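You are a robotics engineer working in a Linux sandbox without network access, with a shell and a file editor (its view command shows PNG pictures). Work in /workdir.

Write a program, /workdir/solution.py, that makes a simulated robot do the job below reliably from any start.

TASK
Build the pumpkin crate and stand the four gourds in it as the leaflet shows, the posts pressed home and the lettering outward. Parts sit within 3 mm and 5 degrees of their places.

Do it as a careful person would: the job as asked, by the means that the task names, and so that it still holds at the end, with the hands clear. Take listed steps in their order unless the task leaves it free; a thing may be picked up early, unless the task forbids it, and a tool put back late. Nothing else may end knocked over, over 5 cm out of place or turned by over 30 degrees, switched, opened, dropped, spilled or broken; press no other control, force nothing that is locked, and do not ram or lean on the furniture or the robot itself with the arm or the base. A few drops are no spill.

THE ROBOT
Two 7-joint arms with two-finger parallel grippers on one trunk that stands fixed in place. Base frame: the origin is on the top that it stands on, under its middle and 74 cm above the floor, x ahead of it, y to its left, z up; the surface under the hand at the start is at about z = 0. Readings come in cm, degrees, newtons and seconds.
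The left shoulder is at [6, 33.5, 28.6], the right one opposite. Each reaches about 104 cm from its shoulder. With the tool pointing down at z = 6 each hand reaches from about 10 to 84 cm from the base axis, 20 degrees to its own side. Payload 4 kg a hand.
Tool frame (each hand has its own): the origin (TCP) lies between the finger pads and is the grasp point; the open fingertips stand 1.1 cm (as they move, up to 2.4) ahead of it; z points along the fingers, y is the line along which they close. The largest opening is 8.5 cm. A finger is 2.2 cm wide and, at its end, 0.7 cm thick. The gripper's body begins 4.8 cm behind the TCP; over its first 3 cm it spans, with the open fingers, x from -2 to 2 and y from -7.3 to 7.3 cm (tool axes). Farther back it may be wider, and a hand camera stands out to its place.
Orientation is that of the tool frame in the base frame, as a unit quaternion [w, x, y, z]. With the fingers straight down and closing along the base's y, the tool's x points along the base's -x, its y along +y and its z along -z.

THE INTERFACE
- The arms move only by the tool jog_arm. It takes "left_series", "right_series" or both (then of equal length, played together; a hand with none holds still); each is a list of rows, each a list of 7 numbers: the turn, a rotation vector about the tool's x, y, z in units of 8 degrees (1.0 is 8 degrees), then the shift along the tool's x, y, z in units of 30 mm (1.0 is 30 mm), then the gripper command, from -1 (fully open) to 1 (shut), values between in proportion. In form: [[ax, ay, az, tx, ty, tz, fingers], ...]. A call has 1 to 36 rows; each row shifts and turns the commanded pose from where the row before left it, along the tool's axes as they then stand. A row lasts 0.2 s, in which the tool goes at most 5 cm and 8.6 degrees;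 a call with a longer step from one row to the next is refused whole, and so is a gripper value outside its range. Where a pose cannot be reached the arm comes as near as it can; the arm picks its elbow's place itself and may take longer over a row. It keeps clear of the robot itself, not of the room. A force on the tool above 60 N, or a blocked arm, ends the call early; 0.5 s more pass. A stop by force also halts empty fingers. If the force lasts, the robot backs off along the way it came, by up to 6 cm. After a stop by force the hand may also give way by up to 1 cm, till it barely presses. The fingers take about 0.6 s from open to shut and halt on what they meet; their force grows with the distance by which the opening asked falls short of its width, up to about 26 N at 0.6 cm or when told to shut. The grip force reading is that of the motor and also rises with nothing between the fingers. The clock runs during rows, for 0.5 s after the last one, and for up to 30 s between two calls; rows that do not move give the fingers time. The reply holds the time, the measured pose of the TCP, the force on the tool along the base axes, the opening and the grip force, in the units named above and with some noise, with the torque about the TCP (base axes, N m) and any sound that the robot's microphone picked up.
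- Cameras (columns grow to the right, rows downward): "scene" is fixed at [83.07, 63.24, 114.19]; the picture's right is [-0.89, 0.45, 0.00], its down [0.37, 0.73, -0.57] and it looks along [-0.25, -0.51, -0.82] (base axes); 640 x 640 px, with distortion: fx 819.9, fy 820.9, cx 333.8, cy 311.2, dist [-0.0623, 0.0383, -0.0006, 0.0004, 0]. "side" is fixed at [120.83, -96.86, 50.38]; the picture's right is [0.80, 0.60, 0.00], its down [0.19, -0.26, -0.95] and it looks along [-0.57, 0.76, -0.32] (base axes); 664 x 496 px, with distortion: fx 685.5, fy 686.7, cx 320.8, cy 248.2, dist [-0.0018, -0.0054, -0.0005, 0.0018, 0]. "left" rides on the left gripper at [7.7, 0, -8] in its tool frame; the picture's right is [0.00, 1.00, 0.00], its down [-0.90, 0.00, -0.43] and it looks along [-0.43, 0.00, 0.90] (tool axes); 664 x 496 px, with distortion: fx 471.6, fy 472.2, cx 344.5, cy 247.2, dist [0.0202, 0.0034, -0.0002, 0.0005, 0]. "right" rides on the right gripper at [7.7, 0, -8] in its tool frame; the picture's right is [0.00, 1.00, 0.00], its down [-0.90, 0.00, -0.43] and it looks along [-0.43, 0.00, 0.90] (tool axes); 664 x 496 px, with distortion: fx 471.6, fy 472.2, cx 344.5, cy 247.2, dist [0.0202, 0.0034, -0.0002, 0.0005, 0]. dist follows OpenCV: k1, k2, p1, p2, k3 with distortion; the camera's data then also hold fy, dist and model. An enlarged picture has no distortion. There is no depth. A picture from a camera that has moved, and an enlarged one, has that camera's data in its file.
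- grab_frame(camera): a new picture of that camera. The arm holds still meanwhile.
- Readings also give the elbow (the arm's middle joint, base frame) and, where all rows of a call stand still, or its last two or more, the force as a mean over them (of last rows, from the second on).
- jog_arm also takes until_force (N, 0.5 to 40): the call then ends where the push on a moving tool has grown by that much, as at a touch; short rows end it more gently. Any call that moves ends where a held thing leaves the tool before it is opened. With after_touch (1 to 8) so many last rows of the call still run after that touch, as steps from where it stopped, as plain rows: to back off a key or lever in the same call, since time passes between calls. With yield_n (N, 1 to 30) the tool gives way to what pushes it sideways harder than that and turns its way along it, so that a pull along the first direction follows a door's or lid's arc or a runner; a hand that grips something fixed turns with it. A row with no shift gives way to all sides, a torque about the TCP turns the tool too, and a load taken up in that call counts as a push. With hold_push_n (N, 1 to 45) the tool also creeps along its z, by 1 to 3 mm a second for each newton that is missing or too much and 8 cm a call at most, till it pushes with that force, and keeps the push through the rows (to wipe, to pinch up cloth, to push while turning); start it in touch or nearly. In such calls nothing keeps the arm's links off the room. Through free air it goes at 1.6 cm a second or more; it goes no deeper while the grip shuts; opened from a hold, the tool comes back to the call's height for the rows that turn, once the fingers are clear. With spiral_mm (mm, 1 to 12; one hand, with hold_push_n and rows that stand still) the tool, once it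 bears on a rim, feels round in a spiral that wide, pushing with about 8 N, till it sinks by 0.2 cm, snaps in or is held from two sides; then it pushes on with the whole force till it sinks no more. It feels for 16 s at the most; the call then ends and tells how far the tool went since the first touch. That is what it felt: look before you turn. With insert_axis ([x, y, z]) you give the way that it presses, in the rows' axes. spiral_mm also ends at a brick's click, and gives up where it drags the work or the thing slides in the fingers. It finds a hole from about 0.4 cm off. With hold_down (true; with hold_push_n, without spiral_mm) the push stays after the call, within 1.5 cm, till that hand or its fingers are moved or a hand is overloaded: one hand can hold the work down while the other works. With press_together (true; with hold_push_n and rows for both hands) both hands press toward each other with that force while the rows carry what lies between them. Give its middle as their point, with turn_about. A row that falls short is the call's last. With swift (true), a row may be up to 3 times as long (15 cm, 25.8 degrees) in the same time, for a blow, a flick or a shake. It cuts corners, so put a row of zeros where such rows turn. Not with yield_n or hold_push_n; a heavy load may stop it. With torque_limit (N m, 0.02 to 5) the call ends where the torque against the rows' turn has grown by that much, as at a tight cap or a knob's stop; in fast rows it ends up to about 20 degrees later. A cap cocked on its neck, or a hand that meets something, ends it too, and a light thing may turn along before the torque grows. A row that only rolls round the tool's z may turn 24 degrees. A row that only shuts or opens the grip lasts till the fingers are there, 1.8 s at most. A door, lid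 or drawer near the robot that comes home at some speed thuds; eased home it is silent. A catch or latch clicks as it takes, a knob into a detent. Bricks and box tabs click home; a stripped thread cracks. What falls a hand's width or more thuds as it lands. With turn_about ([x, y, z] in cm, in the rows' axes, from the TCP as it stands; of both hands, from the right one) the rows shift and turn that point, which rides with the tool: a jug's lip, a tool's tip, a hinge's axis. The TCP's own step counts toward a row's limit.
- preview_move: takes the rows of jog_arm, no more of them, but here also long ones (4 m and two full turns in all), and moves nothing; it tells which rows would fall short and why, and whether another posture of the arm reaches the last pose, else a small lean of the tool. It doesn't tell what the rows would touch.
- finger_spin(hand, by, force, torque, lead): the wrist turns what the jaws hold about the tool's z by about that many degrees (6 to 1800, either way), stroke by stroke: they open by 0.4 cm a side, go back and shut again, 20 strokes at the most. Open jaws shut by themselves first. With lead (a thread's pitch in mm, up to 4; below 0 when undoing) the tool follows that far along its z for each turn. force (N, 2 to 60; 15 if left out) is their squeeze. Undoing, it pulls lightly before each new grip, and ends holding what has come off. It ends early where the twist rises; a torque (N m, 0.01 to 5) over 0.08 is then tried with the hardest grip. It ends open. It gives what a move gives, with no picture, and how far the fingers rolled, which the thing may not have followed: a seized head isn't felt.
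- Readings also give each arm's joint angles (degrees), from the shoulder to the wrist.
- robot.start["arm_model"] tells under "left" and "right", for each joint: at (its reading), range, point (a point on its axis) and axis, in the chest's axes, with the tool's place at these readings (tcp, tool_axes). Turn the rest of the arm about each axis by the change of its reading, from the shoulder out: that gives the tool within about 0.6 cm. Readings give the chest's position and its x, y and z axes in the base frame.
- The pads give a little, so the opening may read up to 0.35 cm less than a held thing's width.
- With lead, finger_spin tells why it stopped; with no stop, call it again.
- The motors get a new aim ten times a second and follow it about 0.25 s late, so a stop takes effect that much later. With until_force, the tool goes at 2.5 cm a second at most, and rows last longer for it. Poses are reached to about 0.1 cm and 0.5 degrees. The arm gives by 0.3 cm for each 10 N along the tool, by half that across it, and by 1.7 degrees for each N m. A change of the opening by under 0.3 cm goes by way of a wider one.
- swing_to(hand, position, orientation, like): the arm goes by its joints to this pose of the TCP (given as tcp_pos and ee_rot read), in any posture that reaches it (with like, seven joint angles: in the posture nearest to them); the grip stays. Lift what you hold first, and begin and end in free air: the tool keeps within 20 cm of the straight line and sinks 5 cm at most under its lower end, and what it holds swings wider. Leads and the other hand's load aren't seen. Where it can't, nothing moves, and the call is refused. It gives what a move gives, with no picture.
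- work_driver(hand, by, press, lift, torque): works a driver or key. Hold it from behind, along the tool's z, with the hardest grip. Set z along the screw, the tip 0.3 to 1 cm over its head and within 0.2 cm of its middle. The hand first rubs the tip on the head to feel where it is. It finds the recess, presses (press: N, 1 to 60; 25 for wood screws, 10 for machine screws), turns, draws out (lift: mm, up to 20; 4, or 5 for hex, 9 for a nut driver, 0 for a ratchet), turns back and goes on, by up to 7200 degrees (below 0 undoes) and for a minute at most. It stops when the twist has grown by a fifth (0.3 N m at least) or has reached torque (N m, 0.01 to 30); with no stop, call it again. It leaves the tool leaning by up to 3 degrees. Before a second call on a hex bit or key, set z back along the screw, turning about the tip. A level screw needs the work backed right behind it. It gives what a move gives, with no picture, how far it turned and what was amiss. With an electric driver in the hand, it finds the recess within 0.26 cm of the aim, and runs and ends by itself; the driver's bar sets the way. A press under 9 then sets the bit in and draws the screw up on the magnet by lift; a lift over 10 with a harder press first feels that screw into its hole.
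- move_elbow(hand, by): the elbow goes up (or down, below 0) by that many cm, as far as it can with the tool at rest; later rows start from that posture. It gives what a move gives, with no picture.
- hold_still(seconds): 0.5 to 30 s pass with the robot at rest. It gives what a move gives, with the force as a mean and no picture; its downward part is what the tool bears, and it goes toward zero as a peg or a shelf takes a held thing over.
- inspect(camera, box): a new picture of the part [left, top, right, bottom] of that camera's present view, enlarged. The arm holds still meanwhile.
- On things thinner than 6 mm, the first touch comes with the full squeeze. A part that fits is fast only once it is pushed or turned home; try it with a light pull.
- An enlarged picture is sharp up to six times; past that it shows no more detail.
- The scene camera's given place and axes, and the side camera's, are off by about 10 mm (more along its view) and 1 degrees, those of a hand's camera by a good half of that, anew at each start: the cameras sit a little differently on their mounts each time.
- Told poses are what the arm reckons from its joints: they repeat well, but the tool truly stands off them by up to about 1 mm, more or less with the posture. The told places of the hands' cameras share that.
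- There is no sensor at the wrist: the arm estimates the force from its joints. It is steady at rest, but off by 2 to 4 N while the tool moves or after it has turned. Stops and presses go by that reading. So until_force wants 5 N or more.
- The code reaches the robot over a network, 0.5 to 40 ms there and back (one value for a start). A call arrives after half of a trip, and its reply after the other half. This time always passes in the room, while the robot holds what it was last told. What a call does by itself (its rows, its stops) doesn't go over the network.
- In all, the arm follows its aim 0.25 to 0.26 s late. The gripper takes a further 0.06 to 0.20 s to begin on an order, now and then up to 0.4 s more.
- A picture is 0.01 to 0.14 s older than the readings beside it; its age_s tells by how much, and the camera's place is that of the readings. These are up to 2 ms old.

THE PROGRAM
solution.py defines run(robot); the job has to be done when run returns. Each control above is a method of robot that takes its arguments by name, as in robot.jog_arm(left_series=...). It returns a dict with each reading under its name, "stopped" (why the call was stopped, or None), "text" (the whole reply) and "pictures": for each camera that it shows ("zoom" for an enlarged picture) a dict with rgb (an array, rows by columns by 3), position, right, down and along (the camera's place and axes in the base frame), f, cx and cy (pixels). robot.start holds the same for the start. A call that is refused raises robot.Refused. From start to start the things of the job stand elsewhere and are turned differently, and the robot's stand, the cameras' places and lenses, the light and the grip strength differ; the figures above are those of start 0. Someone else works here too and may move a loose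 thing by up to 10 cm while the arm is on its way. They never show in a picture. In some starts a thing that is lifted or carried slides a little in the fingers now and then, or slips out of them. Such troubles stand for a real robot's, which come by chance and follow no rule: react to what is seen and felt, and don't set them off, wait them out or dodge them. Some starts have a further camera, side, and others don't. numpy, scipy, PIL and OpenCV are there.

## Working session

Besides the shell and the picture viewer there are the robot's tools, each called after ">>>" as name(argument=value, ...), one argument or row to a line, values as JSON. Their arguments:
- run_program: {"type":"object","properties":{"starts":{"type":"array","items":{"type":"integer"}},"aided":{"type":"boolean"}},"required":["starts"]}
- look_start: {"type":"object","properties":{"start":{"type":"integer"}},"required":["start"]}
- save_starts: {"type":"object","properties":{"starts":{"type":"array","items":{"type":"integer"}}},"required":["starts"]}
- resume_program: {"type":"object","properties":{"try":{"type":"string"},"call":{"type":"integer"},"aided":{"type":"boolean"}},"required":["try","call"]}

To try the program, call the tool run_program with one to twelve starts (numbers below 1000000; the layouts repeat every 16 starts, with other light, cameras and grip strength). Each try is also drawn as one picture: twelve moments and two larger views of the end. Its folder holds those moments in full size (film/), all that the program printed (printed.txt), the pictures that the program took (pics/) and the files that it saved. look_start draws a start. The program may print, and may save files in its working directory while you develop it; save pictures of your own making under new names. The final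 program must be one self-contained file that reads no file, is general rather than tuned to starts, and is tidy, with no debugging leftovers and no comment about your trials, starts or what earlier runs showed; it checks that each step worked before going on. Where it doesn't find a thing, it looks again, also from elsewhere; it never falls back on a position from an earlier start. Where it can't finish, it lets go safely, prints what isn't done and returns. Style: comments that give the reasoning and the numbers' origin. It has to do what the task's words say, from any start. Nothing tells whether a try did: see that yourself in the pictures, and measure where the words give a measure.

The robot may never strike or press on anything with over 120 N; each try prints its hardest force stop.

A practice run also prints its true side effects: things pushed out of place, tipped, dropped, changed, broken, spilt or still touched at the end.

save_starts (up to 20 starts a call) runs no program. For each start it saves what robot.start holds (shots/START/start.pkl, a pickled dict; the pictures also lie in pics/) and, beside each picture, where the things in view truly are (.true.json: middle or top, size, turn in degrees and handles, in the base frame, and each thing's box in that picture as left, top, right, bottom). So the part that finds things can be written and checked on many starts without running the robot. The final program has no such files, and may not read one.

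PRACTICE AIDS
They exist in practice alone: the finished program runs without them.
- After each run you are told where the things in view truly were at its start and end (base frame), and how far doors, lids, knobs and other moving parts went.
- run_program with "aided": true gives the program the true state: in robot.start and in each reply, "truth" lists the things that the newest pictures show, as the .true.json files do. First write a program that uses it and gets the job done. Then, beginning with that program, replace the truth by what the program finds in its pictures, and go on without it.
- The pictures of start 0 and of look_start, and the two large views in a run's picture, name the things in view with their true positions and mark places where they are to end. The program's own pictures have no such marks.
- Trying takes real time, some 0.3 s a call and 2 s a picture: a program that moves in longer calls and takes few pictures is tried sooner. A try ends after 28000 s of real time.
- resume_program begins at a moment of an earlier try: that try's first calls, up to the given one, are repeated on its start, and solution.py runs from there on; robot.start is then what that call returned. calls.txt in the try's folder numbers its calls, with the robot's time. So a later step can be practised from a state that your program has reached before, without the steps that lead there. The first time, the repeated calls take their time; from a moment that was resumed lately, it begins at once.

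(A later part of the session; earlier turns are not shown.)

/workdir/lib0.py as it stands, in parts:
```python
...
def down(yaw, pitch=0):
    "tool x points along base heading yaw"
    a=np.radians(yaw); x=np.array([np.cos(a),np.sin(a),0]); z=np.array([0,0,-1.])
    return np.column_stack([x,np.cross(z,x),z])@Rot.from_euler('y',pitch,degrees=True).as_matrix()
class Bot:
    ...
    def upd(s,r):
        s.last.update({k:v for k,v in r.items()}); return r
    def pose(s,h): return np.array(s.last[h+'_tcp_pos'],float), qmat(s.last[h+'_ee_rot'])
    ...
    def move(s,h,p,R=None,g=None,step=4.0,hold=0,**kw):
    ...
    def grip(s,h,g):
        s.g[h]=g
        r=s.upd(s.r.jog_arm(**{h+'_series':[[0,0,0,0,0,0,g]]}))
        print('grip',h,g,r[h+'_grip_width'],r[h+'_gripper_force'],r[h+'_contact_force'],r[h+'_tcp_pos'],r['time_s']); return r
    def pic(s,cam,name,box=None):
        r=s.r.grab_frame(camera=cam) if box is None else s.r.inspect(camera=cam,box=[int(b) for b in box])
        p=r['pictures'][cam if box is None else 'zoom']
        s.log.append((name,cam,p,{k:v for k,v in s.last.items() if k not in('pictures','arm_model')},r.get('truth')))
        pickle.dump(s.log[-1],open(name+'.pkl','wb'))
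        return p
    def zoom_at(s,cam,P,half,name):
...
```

```bash
cd /workdir; head -c 3500 runs/003_start0/printed.txt | tail -c 2200; cat > sheet.py <<'EOF'
import sys,pickle,cv2,numpy as np,glob,os
def load(f):
    if f.endswith('.pkl'): return pickle.load(open(f,'rb'))[2]['rgb'][:,:,::-1].copy()
    return cv2.imread(f)
def sheet(files,out,cols=3,scale=1.0,gamma=1.0):
    ims=[]
    for f in files:
        im=load(f) if isinstance(f,str) else f
        im=(255*(im/255.)**gamma).astype(np.uint8)
        if scale!=1: im=cv2.resize(im,None,fx=scale,fy=scale,interpolation=cv2.INTER_AREA if scale<1 else cv2.INTER_CUBIC)
        if isinstance(f,str): cv2.putText(im,os.path.basename(f),(3,14),0,0.5,(0,255,255),1)
        ims.append(im)
    H=max(i.shape[0] for i in ims);W=max(i.shape[1] for i in ims)
    rows=(len(ims)+cols-1)//cols
    M=np.zeros((rows*H,cols*W,3),np.uint8)
    for k,i in enumerate(ims): M[k//cols*H:k//cols*H+i.shape[0],k%cols*W:k%cols*W+i.shape[1]]=i
    cv2.imwrite(out,M)
if __name__=='__main__':
    sheet(sys.argv[4:],'/workdir/v/t.png',int(sys.argv[1]),float(sys.argv[2]),float(sys.argv[3]))
EOF
python3 sheet.py 2 1 0.8 runs/003_start0/floor{0,1,2,7}.pkl
```

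```text
op_z': [1.8, 10.1]}, {'name': 'resin gourd', 'centre': [42.7, 29.9, 6.0], 'size': [4.9, 4.9, 8.3], 'yaw': -63.0, 'tilt': 0, 'foot_top_z': [1.8, 10.1]}, {'name': 'grooved corner post', 'centre': [65.2, 19.6, 4.6], 'size': [2.2, 2.2, 8.0], 'yaw': 87.0, 'tilt': 0, 'foot_top_z': [0.6, 8.6]}, {'name': 'grooved corner post', 'centre': [65.7, 28.6, 4.6], 'size': [2.2, 2.2, 8.0], 'yaw': 87.0, 'tilt': 0, 'foot_top_z': [0.6, 8.6]}, {'name': 'grooved corner post', 'centre': [58.7, 19.9, 4.6], 'size': [2.2, 2.2, 8.0], 'yaw': 87.0, 'tilt': 0, 'foot_top_z': [0.6, 8.6]}, {'name': 'grooved corner post', 'centre': [59.2, 28.9, 4.6], 'size': [2.2, 2.2, 8.0], 'yaw': 87.0, 'tilt': 0, 'foot_top_z': [0.6, 8.6]}, {'name': 'slotted slat board', 'centre': [52.0, -29.1, 0.8], 'size': [21.5, 30.0, 1.5], 'yaw': 80.0, 'tilt': 0, 'foot_top_z': [0.0, 1.5]}]
move right [ 45. -35.  30.] err [-0.05 -0.01  0.02] [ 0.11 -0.11  0.23] F [-0.7, -0.3, -0.4] w 8.51 None j [-46.1, 21.3, -59.6, 92.8, 18.7, 76.6, 164.0] t 1.5 []
time_s: 1.5
left_tcp_pos: [43.59, 14.79, 30.81]
left_ee_rot: [0.0, -0.001, 1.0, 0.0]
left_contact_force: [0.8, -0.9, 0.2]
left_moment: [0.14, 0.12, 0.0]
left_grip_width: 8.51
left_gripper_force: 0.1
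left_joint angles: [2.9, 18.2, -31.4, 87.4, 9.6, 77.1, 144.8]
left_elbow: [18.91, 33.0, 68.69]
right_tcp_pos: [44.95, -35.01, 30.02]
right_ee_rot: [0.001, -0.002, 1.0, 0.001]
right_contact_force: [-0.7, -0.3, -0.4]
right_moment: [0.08, 0.01, 0.18]
right_grip_width: 8.51
right_gripper_force: 0.1
right_joint angles: [-46.1, 21.3, -59.6, 92.8, 18.7, 76.6, 164.0]
right_elbow: [15.62, -44.2, 68.0]
right joints allow a turn about the tool's z of: [360.0, -60.0]
chest position: [-0.02, -0.0, 28.59]
chest axes: [[1.0, -0.0001, 0.0], [0.0001, 1.0, 0.0], [0.0, 0.0, 1.0]]
move left [47.4 -0.5 22. ] err [-0.04  0.02  0.03] [-0.01 -0.11 -0.22] F [0.5, 0.8, 0.8] w 8.51 None j [22.0, 37.7, -30.9, 74.7, 19.3, 72.6, 133.8] t 3.8 []
move left [47.4 -0.5 22. ] err [0.11 0.06 0.03] [-0.01 -0.11  0.35] F [1.0, 0.9, -0.2] w 8.51 None j [22.0, 37.7, -30.8, 74.5, 19.2, 72.7, 133.5] t 4.6 []
move left [47.4 -0.5 14. ] err [-0.05 -0.03  0.02] [ 0.13  0.22 -0.11] F [1.0, -0.8, 0.9] w 8.51 None j [22.4, 42.8, -29
```

View /workdir/v/t.png

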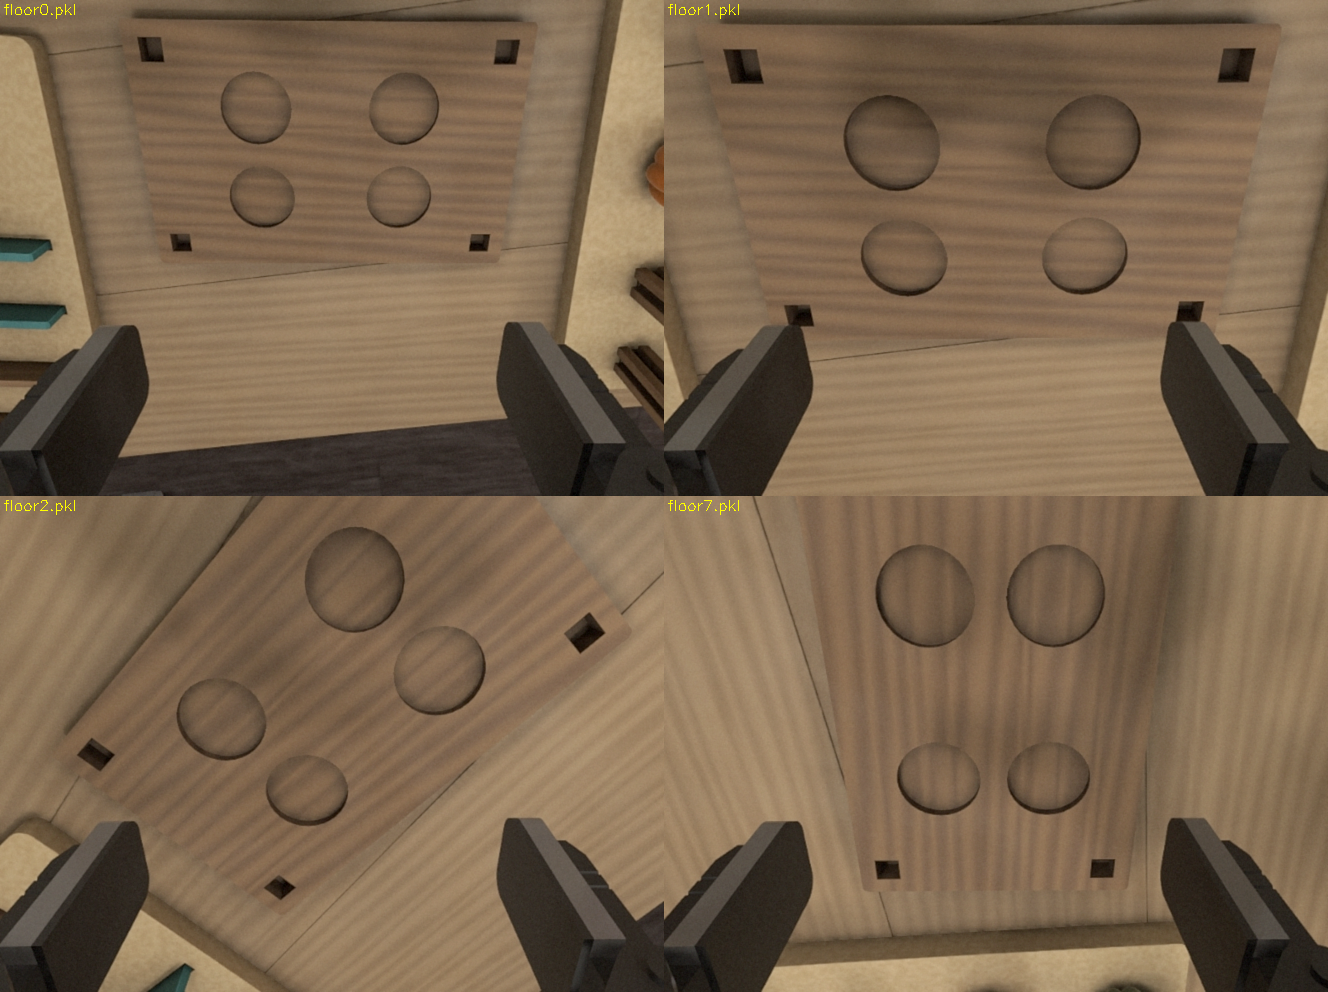

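```bash
cd /workdir; cat > e2.py <<'EOF'
def run(robot):
    b=Bot(robot); L='left'; Rr='right'
    def raw(h,rows,tag):
        r=b.upd(robot.jog_arm(**{h+'_series':rows})); p,R=b.pose(h)
        print(tag,p,np.round(np.degrees(Rot.from_matrix(R@down(177).T).as_rotvec()),2),r[h+'_contact_force'],r[h+'_joint angles'],r['time_s'])
    b.move(L,[58.7,19.9,16],down(177))
    for i in range(3): raw(L,[[0,0,0,0,0,0,-1]],'zero')
    for i in range(6): raw(L,[[0,0,0,.01,0,0,-1]],'+x.03')
    for i in range(6): raw(L,[[0,0,0,-.01,0,0,-1]],'-x.03')
    for i in range(4): raw(L,[[0,0,0,0,.01,0,-1]],'+y.03')
    for i in range(4): raw(L,[[0,0,0,0,-.01,0,-1]],'-y.03')
    for i in range(4): raw(L,[[0,0,.025,0,0,0,-1]],'+r.2')
    for i in range(4): raw(L,[[0,0,-.025,0,0,0,-1]],'-r.2')
    raw(L,[[0,0,0,0,0,0,-1]]*10,'zero10')
    b.move(L,[58.7,19.9,13],down(177),g=0)
    b.pic(L,'post_a')
    b.zoom_at(L,[58.7,19.9,8.6],2.2,'post_z')
    b.move(L,[65.5,19.55,13],down(177),g=0)
    b.pic(L,'post_b')
    b.zoom_at(L,[58.7,19.9,8.6],2.2,'post_z2')
    b.move(L,[58.7,19.9,13],down(177),g=0)
    b.move(L,[58.7,19.9,8.2],down(177),step=1.5)
    b.pic(L,'post_c')
    b.grip(L,1)
    b.pic(L,'post_d')
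    b.move(L,[58.7,19.9,10.2],step=0.3)
    b.move(L,[58.7,19.9,18],step=2)
    b.pic(L,'post_e')
    b.zoom_at('side',[58.7,19.9,14],8,'post_side')
    b.zoom_at('scene',[58.7,19.9,14],8,'post_scene')
    b.move(L,[55,5,20],down(180))
    # right hand looks at it from the side
    b.move(Rr,[55,-9,17],down(-90,0)@Rot.from_euler('y',0,degrees=True).as_matrix())
    b.pic(Rr,'r_a')
    b.move(Rr,[55,-10,14],down(-90,-40))
    b.pic(Rr,'r_b')
    b.zoom_at(Rr,[55,5,13.5],3,'r_c')
    b.move(Rr,[55,-25,20],down(-100))
    b.pic(Rr,'r_d')
    b.move(Rr,[54.5,-29.5,9],down(-100))
    b.pic(Rr,'r_e')
    b.move(Rr,[44.6,-27.8,12],down(-100))
    b.pic(Rr,'r_f')
    b.move(Rr,[50,-28,20],down(-10))
    b.pic(Rr,'r_g')
    b.move(Rr,[44,-28,14],down(-10))
    b.pic(Rr,'r_h')
EOF
cat lib0.py e2.py > solution.py
```

```text
(no output)
```

>>> run_program(
  starts=[0],
)

```text
start 0: the program crashed; ended at 41 s after 55 calls; force stops 0; side effects: cr post is still touched; picture: runs/004_start0/film.png
truly, at the start (base frame, cm): crate floor middle [47.4, -0.5, 0.9], turned 83.0 degrees; plain slat middle [64.3, -31.2, 2.0], turned 80.0 degrees; lettered slat middle [54.5, -29.5, 2.0], turned 80.0 degrees; crate end panel middle [44.6, -27.8, 3.5], turned 80.0 degrees; plain slat middle [59.4, -30.4, 2.0], turned 80.0 degrees; lettered slat middle [49.6, -28.7, 2.0], turned 80.0 degrees; crate end panel middle [39.7, -27.0, 3.5], turned 80.0 degrees; resin gourd middle [50.7, 20.4, 6.0], turned 87.0 degrees; resin gourd middle [51.2, 29.4, 6.0], turned 157.0 degrees; resin gourd middle [42.2, 20.9, 6.0], turned -133.0 degrees; resin gourd middle [42.7, 29.9, 6.0], turned -63.0 degrees; grooved corner post middle [65.2, 19.6, 4.6], turned 87.0 degrees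; grooved corner post middle [65.7, 28.6, 4.6], turned 87.0 degrees; grooved corner post middle [58.7, 19.9, 4.6], turned 87.0 degrees; grooved corner post middle [59.2, 28.9, 4.6], turned 87.0 degrees; slotted slat board middle [52.0, -29.1, 0.8], turned 80.0 degrees
truly, at the end (base frame, cm): crate floor middle [47.4, -0.5, 0.9], turned 83.0 degrees; plain slat middle [64.3, -31.2, 2.0], turned 80.0 degrees; lettered slat middle [54.5, -29.5, 2.0], turned 80.0 degrees; crate end panel middle [44.6, -27.8, 3.5], turned 80.0 degrees; plain slat middle [59.4, -30.4, 2.0], turned 80.0 degrees; lettered slat middle [49.6, -28.7, 2.0], turned 80.0 degrees; crate end panel middle [39.7, -27.0, 3.5], turned 80.0 degrees; resin gourd middle [50.7, 20.4, 6.0], turned 87.0 degrees; resin gourd middle [51.2, 29.4, 6.0], turned 157.0 degrees; resin gourd middle [42.2, 20.9, 6.0], turned -133.0 degrees; resin gourd middle [42.7, 29.9, 6.0], turned -63.0 degrees; grooved corner post middle [65.2, 19.6, 4.6], turned 87.0 degrees; grooved corner post middle [65.7, 28.5, 4.6], turned 87.0 degrees; grooved corner post middle [55.1, 5.0, 16.3], turned 90.0 degrees; grooved corner post middle [59.2, 28.9, 4.6], turned 87.0 degrees; slotted slat board middle [52.0, -29.1, 0.8], turned 80.0 degrees
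r [ 0.01 -0.07  0.01] [ 0.    0.   -0.21] F [0.1, -1.1, 1.0] w 4.25 None j [-0.5, 43.9, -26.1, 79.9, 20.4, 60.9, 154.0] t 27.9 []
move left [65.5  19.55 13.  ] err [0.   0.01 0.07] [ 0.    0.11 -0.21] F [-0.6, 0.3, -0.9] w 4.25 None j [1.4, 52.2, -25.5, 62.2, 21.2, 70.0, 157.9] t 29.1 []
move left [58.7 19.9 13. ] err [ 0.   -0.01 -0.05] [0.   0.   0.25] F [0.1, -1.0, 0.3] w 4.25 None j [0.1, 43.7, -24.9, 80.0, 19.6, 60.6, 154.1] t 30.2 []
move left [58.7 19.9  8.2] err [ 0.01 -0.06 -0.06] [-0.12 -0.11 -0.21] F [-1.6, -0.9, 0.4] w 4.25 None j [0.4, 47.4, -24.0, 82.9, 21.6, 54.1, 153.0] t 31.5 []
grip left 1 2.2 25.7 [1.8, -0.1, 2.6] [58.65, 19.88, 8.22] 32.6
move left [58.7 19.9 10.2] err [ 0.08 -0.01 -0.02] [0. 0. 0.] F [0.8, -1.0, -1.0] w 2.2 None j [0.0, 45.9, -24.8, 81.7, 20.9, 56.9, 153.5] t 34.6 []
move left [58.7 19.9 18. ] err [-0.04 -0.02  0.01] [0. 0. 0.] F [1.6, 0.1, -0.7] w 2.2 None j [-0.9, 40.6, -27.2, 76.1, 18.7, 67.6, 155.4] t 35.9 []
move left [55.  5. 20.] err [ 0.07  0.03 -0.04] [ 0.34 -0.23 -0.11] F [-1.6, 0.0, -0.6] w 2.2 None j [16.4, 42.3, -26.7, 68.7, 18.8, 73.1, 137.7] t 37.3 []
move right [55. -9. 17.] err [-1.12 -2.56  2.51] [ -0.08  -0.08 -18.71] F [1.5, -0.7, -3.8] w 8.51 None j [-5.4, 81.4, -116.4, 78.5, 86.3, 117.4, 175.3] t 40.2 []
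move right [ 55. -10.  14.] err [-1.12 -1.53  5.23] [-38.03   6.35 -17.45] F [1.9, -2.0, -4.2] w 8.51 None j [-6.0, 82.9, -118.4, 79.7, 87.4, 117.5, 175.4] t 41.0 []
Traceback (most recent call last):
  File "solution.py", line 88, in run
    b.zoom_at(Rr,[55,5,13.5],3,'r_c')
    ~~~~~~~~~^^^^^^^^^^^^^^^^^^^^^^^^
  File "solution.py", line 51, in zoom_at
    return s.pic(cam,name,[max(0,u-h),max(0,v-h*H/W),min(W,u+h),min(H,v+h*H/W)])
           ~~~~~^^^^^^^^^^^^^^^^^^^^^^^^^^^^^^^^^^^^^^^^^^^^^^^^^^^^^^^^^^^^^^^^
  File "solution.py", line 39, in pic
    r=s.r.grab_frame(camera=cam) if box is None else s.r.inspect(camera=cam,box=[int(b) for b in box])
                                                     ~~~~~~~~~~~^^^^^^^^^^^^^^^^^^^^^^^^^^^^^^^^^^^^^^
Refused: 511 is not a number from 0 to 496
```

```bash
cd /workdir; d=$(ls -d runs/* | tail -1); cat $d/printed.txt; python3 sheet.py 3 1 0.7 $d/post_{a,z,z2,c,d,e}.pkl
```

```text
move left [58.7 19.9 16. ] err [ 0.05  0.   -0.08] [-0.   -0.11  0.14] F [-0.5, -0.4, 0.3] w 8.51 None j [-0.6, 41.9, -26.5, 77.9, 19.3, 64.6, 154.7] t 2.0 []
zero [58.71 19.87 15.98] [-0.   -0.11  0.14] [0.5, 0.4, -0.4] [-0.6, 41.8, -26.5, 77.9, 19.3, 64.6, 154.6] 2.7
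zero [58.71 19.87 15.99] [-0.   -0.11  0.14] [0.7, 0.8, 0.3] [-0.6, 41.8, -26.5, 77.9, 19.3, 64.6, 154.7] 3.4
zero [58.71 19.87 15.98] [-0.   -0.11  0.14] [0.6, 1.0, -0.1] [-0.6, 41.8, -26.5, 77.9, 19.3, 64.6, 154.7] 4.1
+x.03 [58.71 19.87 15.99] [-0.   -0.11  0.14] [1.1, 1.1, -0.2] [-0.6, 41.8, -26.5, 77.9, 19.3, 64.6, 154.7] 4.8
+x.03 [58.71 19.87 15.99] [-0.   -0.11  0.14] [1.3, 1.3, -0.1] [-0.6, 41.8, -26.5, 77.9, 19.3, 64.6, 154.7] 5.6
+x.03 [58.6  19.92 15.97] [-0.   -0.11  0.14] [0.3, -0.5, 0.6] [-0.7, 41.7, -26.5, 78.1, 19.3, 64.5, 154.6] 6.3
+x.03 [58.61 19.91 15.98] [-0.   -0.11  0.14] [-0.5, -0.6, 0.8] [-0.7, 41.7, -26.5, 78.1, 19.3, 64.5, 154.6] 7.0
+x.03 [58.61 19.91 15.97] [-0.   -0.11  0.14] [-0.2, -0.4, -0.1] [-0.7, 41.7, -26.5, 78.1, 19.3, 64.5, 154.6] 7.7
+x.03 [58.49 19.88 15.94] [-0.   -0.11  0.14] [0.2, 0.4, 0.3] [-0.7, 41.5, -26.6, 78.5, 19.3, 64.4, 154.5] 8.4
-x.03 [58.61 19.9  15.99] [-0.   -0.11  0.14] [0.8, 0.6, 0.1] [-0.7, 41.7, -26.6, 78.1, 19.3, 64.5, 154.6] 9.1
-x.03 [58.58 19.88 16.01] [-0.   -0.11  0.14] [-0.1, 1.0, -0.3] [-0.7, 41.6, -26.6, 78.2, 19.3, 64.5, 154.6] 9.8
-x.03 [58.58 19.88 16.01] [-0.   -0.11  0.14] [0.1, 1.0, 0.3] [-0.7, 41.6, -26.6, 78.2, 19.3, 64.5, 154.6] 10.6
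-x.03 [58.69 19.86 16.  ] [-0.   -0.11  0.14] [-1.4, -0.2, 0.5] [-0.6, 41.7, -26.6, 77.9, 19.3, 64.7, 154.6] 11.3
-x.03 [58.68 19.86 15.98] [-0.   -0.11  0.14] [-0.8, 0.1, 0.5] [-0.6, 41.7, -26.6, 78.0, 19.3, 64.6, 154.6] 12.0
-x.03 [58.74 19.91 16.02] [-0.   -0.11  0.14] [1.2, -0.5, 0.4] [-0.7, 41.8, -26.6, 77.9, 19.3, 64.7, 154.7] 12.7
+y.03 [58.73 19.9  16.01] [-0.   -0.11  0.14] [1.5, -0.5, 0.1] [-0.7, 41.8, -26.6, 77.9, 19.3, 64.7, 154.7] 13.4
+y.03 [58.73 19.9  16.01] [-0.   -0.11  0.14] [1.0, -0.8, -0.4] [-0.7, 41.8, -26.6, 77.9, 19.3, 64.7, 154.7] 14.1
+y.03 [58.73 19.9  16.01] [-0.   -0.11  0.14] [0.4, -0.8, -0.2] [-0.7, 41.8, -26.6, 77.9, 19.3, 64.7, 154.7] 14.9
+y.03 [58.77 20.01 16.  ] [-0.   -0.11  0.14] [0.9, -0.4, -0.9] [-0.8, 41.8, -26.6, 77.8, 19.3, 64.7, 154.8] 15.6
-y.03 [58.77 20.   15.98] [-0.   -0.11  0.14] [1.1, -0.1, -1.2] [-0.8, 41.8, -26.6, 77.9, 19.3, 64.7, 154.8] 16.3
-y.03 [58.72 19.92 15.97] [-0.   -0.11  0.14] [0.3, 0.6, -1.0] [-0.7, 41.8, -26.6, 77.9, 19.3, 64.6, 154.7] 17.0
-y.03 [58.72 19.92 15.97] [-0.   -0.11  0.14] [0.1, 0.1, -1.0] [-0.7, 41.8, -26.6, 77.9, 19.3, 64.6, 154.7] 17.7
-y.03 [58.72 19.92 15.97] [-0.   -0.11  0.14] [0.3, 0.3, -0.6] [-0.7, 41.8, -26.6, 77.9, 19.3, 64.6, 154.7] 18.4
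+r.2 [58.73 19.92 15.98] [-0.   -0.11 -0.44] [0.0, -0.4, -0.3] [-0.8, 41.8, -26.7, 77.9, 19.4, 64.7, 155.2] 19.1
+r.2 [58.72 19.92 15.96] [-0.   -0.11 -0.44] [0.7, -0.6, 0.8] [-0.8, 41.8, -26.7, 77.9, 19.4, 64.7, 155.1] 19.9
+r.2 [58.73 19.92 15.97] [-0.   -0.11 -0.44] [0.9, -0.7, 0.7] [-0.8, 41.8, -26.7, 77.9, 19.4, 64.7, 155.1] 20.6
+r.2 [58.73 19.93 15.97] [-0.   -0.11 -0.9 ] [0.8, -0.2, 0.0] [-0.9, 41.8, -26.8, 77.9, 19.5, 64.7, 155.6] 21.3
-r.2 [58.72 19.92 15.96] [-0.   -0.11 -0.9 ] [0.7, 0.2, 0.3] [-0.8, 41.8, -26.8, 77.9, 19.5, 64.7, 155.5] 22.1
-r.2 [58.73 19.92 15.96] [-0.   -0.11 -0.44] [1.6, -0.4, 0.7] [-0.8, 41.8, -26.7, 77.9, 19.4, 64.6, 155.1] 22.8
-r.2 [58.73 19.93 15.96] [-0.   -0.11 -0.44] [2.4, -0.4, 1.0] [-0.8, 41.8, -26.7, 77.9, 19.4, 64.6, 155.1] 23.5
-r.2 [58.73 19.92 15.95] [-0.   -0.11  0.14] [-0.3, -0.7, -0.6] [-0.7, 41.8, -26.6, 77.9, 19.3, 64.6, 154.6] 24.2
zero10 [58.73 19.93 15.95] [-0.   -0.11  0.14] [-0.1, -1.3, -0.5] [-0.7, 41.8, -26.6, 77.9, 19.3, 64.6, 154.7] 26.7
move left [58.7 19.9 13. ] err [ 0.01 -0.07  0.01] [ 0.    0.   -0.21] F [0.1, -1.1, 1.0] w 4.25 None j [-0.5, 43.9, -26.1, 79.9, 20.4, 60.9, 154.0] t 27.9 []
move left [65.5  19.55 13.  ] err [0.   0.01 0.07] [ 0.    0.11 -0.21] F [-0.6, 0.3, -0.9] w 4.25 None j [1.4, 52.2, -25.5, 62.2, 21.2, 70.0, 157.9] t 29.1 []
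move left [58.7 19.9 13. ] err [ 0.   -0.01 -0.05] [0.   0.   0.25] F [0.1, -1.0, 0.3] w 4.25 None j [0.1, 43.7, -24.9, 80.0, 19.6, 60.6, 154.1] t 30.2 []
move left [58.7 19.9  8.2] err [ 0.01 -0.06 -0.06] [-0.12 -0.11 -0.21] F [-1.6, -0.9, 0.4] w 4.25 None j [0.4, 47.4, -24.0, 82.9, 21.6, 54.1, 153.0] t 31.5 []
grip left 1 2.2 25.7 [1.8, -0.1, 2.6] [58.65, 19.88, 8.22] 32.6
move left [58.7 19.9 10.2] err [ 0.08 -0.01 -0.02] [0. 0. 0.] F [0.8, -1.0, -1.0] w 2.2 None j [0.0, 45.9, -24.8, 81.7, 20.9, 56.9, 153.5] t 34.6 []
move left [58.7 19.9 18. ] err [-0.04 -0.02  0.01] [0. 0. 0.] F [1.6, 0.1, -0.7] w 2.2 None j [-0.9, 40.6, -27.2, 76.1, 18.7, 67.6, 155.4] t 35.9 []
move left [55.  5. 20.] err [ 0.07  0.03 -0.04] [ 0.34 -0.23 -0.11] F [-1.6, 0.0, -0.6] w 2.2 None j [16.4, 42.3, -26.7, 68.7, 18.8, 73.1, 137.7] t 37.3 []
move right [55. -9. 17.] err [-1.12 -2.56  2.51] [ -0.08  -0.08 -18.71] F [1.5, -0.7, -3.8] w 8.51 None j [-5.4, 81.4, -116.4, 78.5, 86.3, 117.4, 175.3] t 40.2 []
move right [ 55. -10.  14.] err [-1.12 -1.53  5.23] [-38.03   6.35 -17.45] F [1.9, -2.0, -4.2] w 8.51 None j [-6.0, 82.9, -118.4, 79.7, 87.4, 117.5, 175.4] t 41.0 []
Traceback (most recent call last):
  File "solution.py", line 88, in run
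    b.zoom_at(Rr,[55,5,13.5],3,'r_c')
    ~~~~~~~~~^^^^^^^^^^^^^^^^^^^^^^^^
  File "solution.py", line 51, in zoom_at
    return s.pic(cam,name,[max(0,u-h),max(0,v-h*H/W),min(W,u+h),min(H,v+h*H/W)])
           ~~~~~^^^^^^^^^^^^^^^^^^^^^^^^^^^^^^^^^^^^^^^^^^^^^^^^^^^^^^^^^^^^^^^^
  File "solution.py", line 39, in pic
    r=s.r.grab_frame(camera=cam) if box is None else s.r.inspect(camera=cam,box=[int(b) for b in box])
                                                     ~~~~~~~~~~~^^^^^^^^^^^^^^^^^^^^^^^^^^^^^^^^^^^^^^
Refused: 511 is not a number from 0 to 496
```

View /workdir/v/t.png

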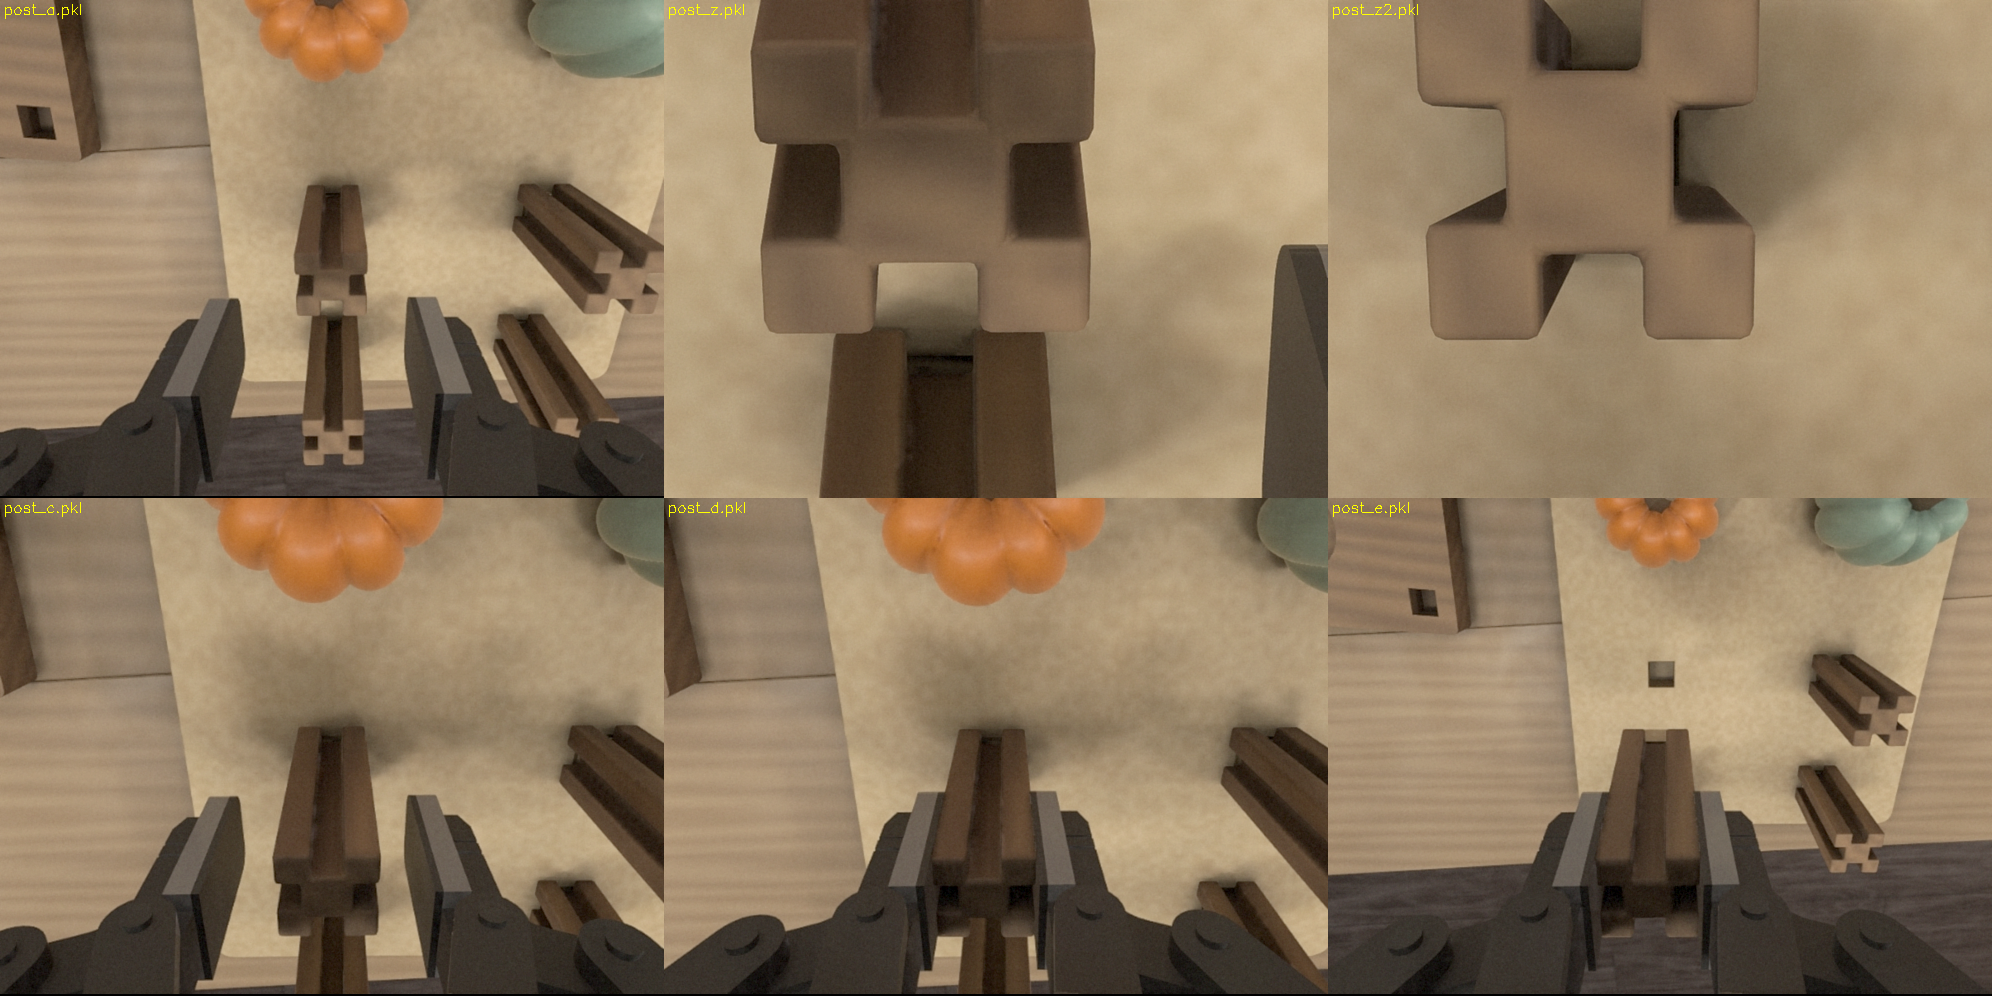

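```bash
cd /workdir
python3 - <<'EOF'
import pickle, numpy as np, cv2
for s in range(16):
    d=pickle.load(open(f'shots/{s}/start.pkl','rb'))
    print(s,d['left_joint angles'],d['right_joint angles'],d['left_ee_rot'],d['right_ee_rot'],d['pictures']['right']['f'],d['pictures']['left']['cx'])
def rect(p,z,c,yaw,w,h,res):
    R=np.array([p['right'],p['down'],p['along']])
    u,v=np.meshgrid((np.arange(int(w/res))-int(w/res)/2)*res,-(np.arange(int(h/res))-int(h/res)/2)*res)
    a=np.radians(yaw);P=np.stack([c[0]+u*np.cos(a)-v*np.sin(a),c[1]+u*np.sin(a)+v*np.cos(a),u*0+z],-1)
    q=(P-p['position'])@R.T; x=q[...,0]/q[...,2];y=q[...,1]/q[...,2]
    k=p.get('dist',np.zeros(5));r2=x*x+y*y;f=1+k[0]*r2+k[1]*r2*r2
    xd=x*f+2*k[2]*x*y+k[3]*(r2+2*x*x);yd=y*f+k[2]*(r2+2*y*y)+2*k[3]*x*y
    return cv2.remap(p['rgb'][:,:,::-1],(p['f']*xd+p['cx']).astype('f4'),(p.get('fy',p['f'])*yd+p['cy']).astype('f4'),cv2.INTER_CUBIC)
p=pickle.load(open('runs/003_start0/floor1.pkl','rb'))[2]
im=rect(p,1.8,[47.4,-.5],83,26,18,0.02)
cv2.imwrite('v/t.png',im)
print({k:v for k,v in pickle.load(open('runs/004_start0/post_z.pkl','rb'))[2].items() if k!='rgb'})
print({k:v for k,v in pickle.load(open('runs/004_start0/post_a.pkl','rb'))[2].items() if k!='rgb'})
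EOF
python3 - <<'EOF'
import sheet
d='runs/004_start0/'
sheet.sheet([d+'post_side.pkl',d+'post_scene.pkl'],'v/t2.png',2,1,0.7)
EOF
```

```text
0 [2.9, 18.2, -31.4, 87.3, 9.6, 77.1, 144.8] [-18.4, 30.4, -54.8, 82.1, 24.8, 80.2, 143.3] [0.0, -0.001, 1.0, 0.0] [0.0, -0.001, 1.0, 0.0] 471.6 344.5
1 [-7.6, 17.6, -40.1, 94.0, 11.8, 72.7, 145.3] [-16.3, 38.0, -52.7, 80.3, 30.3, 76.4, 142.5] [0.0, 0.0, 1.0, 0.0] [0.0, 0.0, 1.0, 0.0] 471.6 344.5
2 [10.4, 24.3, -30.0, 86.1, 12.7, 72.9, 138.2] [-43.5, 39.0, -86.0, 92.5, 39.0, 85.5, 135.0] [0.002, 0.001, 1.0, 0.001] [0.001, 0.0, 1.0, 0.001] 471.6 344.5
3 [-16.6, 19.9, -53.7, 91.3, 16.3, 77.1, 140.9] [-35.4, 37.3, -78.8, 88.0, 36.6, 84.9, 135.4] [0.0, 0.0, 1.0, 0.0] [0.0, 0.001, 1.0, 0.0] 471.6 344.5
4 [-33.2, 32.7, -55.7, 86.9, 27.6, 74.9, 154.5] [-8.5, 20.0, -44.5, 92.8, 14.5, 73.1, 141.5] [0.001, 0.0, 1.0, 0.0] [0.001, -0.001, 1.0, 0.0] 471.6 344.5
5 [20.3, 10.4, -20.4, 88.0, 3.6, 82.2, 139.1] [-15.2, 16.3, -48.6, 88.6, 12.3, 80.6, 145.7] [0.0, 0.0, 1.0, 0.0] [0.0, 0.0, 1.0, 0.001] 471.6 344.5
6 [-15.0, 27.9, -42.4, 90.7, 19.7, 69.1, 148.7] [-13.8, 33.0, -50.6, 85.0, 25.9, 74.2, 140.7] [0.0, 0.0, 1.0, -0.001] [0.0, 0.0, 1.0, 0.0] 471.6 344.5
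7 [-4.4, 16.7, -33.5, 98.8, 9.9, 67.5, 148.2] [-34.4, 23.8, -58.1, 92.1, 20.7, 75.7, 153.3] [0.0, 0.0, 1.0, 0.0] [0.0, 0.0, 1.0, 0.0] 471.6 344.5
8 [0.9, 21.9, -39.0, 85.4, 13.9, 77.6, 139.1] [-47.2, 42.0, -90.9, 95.6, 42.1, 86.4, 132.7] [0.0, -0.001, 1.0, 0.0] [0.001, 0.0, 1.0, 0.0] 471.6 344.5
9 [-37.4, 24.0, 5.9, 82.7, -2.5, 73.3, -136.5] [-24.7, 30.9, -54.1, 82.1, 25.0, 79.5, 150.0] [0.001, 0.0, 1.0, 0.0] [0.001, 0.001, 1.0, 0.001] 471.6 344.5
10 [17.1, 26.8, -25.7, 82.1, 11.8, 73.7, 136.3] [42.2, 25.4, 65.9, 95.5, -23.9, 74.8, -151.9] [0.001, -0.001, 1.0, -0.001] [0.0, -0.001, 1.0, 0.0] 471.6 344.5
11 [120.0, -41.4, 76.1, 96.3, 40.1, 94.1, 135.3] [-0.3, 20.2, -39.7, 80.4, 12.8, 84.0, 140.9] [0.002, -0.002, 1.0, -0.001] [0.0, 0.001, 1.0, 0.0] 471.6 344.5
12 [9.2, 18.8, -26.0, 82.8, 8.2, 80.3, 144.6] [-22.7, 32.8, -61.6, 84.4, 29.0, 79.8, 139.9] [0.0, 0.0, 1.0, 0.0] [0.001, 0.0, 1.0, 0.001] 471.6 344.5
13 [-30.3, 22.6, -57.2, 81.4, 18.9, 86.2, 153.9] [-22.2, 33.2, -61.6, 84.0, 29.2, 80.1, 139.5] [0.0, -0.001, 1.0, 0.0] [0.0, 0.0, 1.0, 0.0] 471.6 344.5
14 [-29.9, 23.8, -57.8, 83.4, 20.2, 83.9, 152.1] [-6.8, 19.0, -43.6, 86.5, 13.2, 79.9, 142.2] [-0.001, 0.001, 1.0, 0.002] [0.0, 0.001, 1.0, 0.0] 471.6 344.5
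15 [-1.8, 20.2, -37.3, 92.2, 12.7, 71.9, 142.2] [-13.0, 17.3, -48.4, 86.2, 12.9, 82.3, 144.2] [0.001, -0.001, 1.0, 0.0] [0.0, 0.0, 1.0, 0.0] 471.6 344.5
{'position': array([51.09, 20.18, 21.08]), 'right': array([5.650e-02, 9.984e-01, 7.000e-04]), 'down': array([ 0.901 , -0.0514,  0.4306]), 'along': array([ 0.43  , -0.0237, -0.9025]), 'f': 2190.5, 'cx': 322.7, 'cy': 15.8, 'age_s': 0.019}
{'position': array([51.09, 20.18, 21.08]), 'right': array([5.650e-02, 9.984e-01, 7.000e-04]), 'down': array([ 0.901 , -0.0514,  0.4306]), 'along': array([ 0.43  , -0.0237, -0.9025]), 'f': 471.6, 'cx': 344.5, 'cy': 247.2, 'fy': 472.2, 'dist': array([ 0.0202,  0.0034, -0.0002,  0.0005,  0.    ]), 'model': 'radial', 'age_s': 0.033}
```

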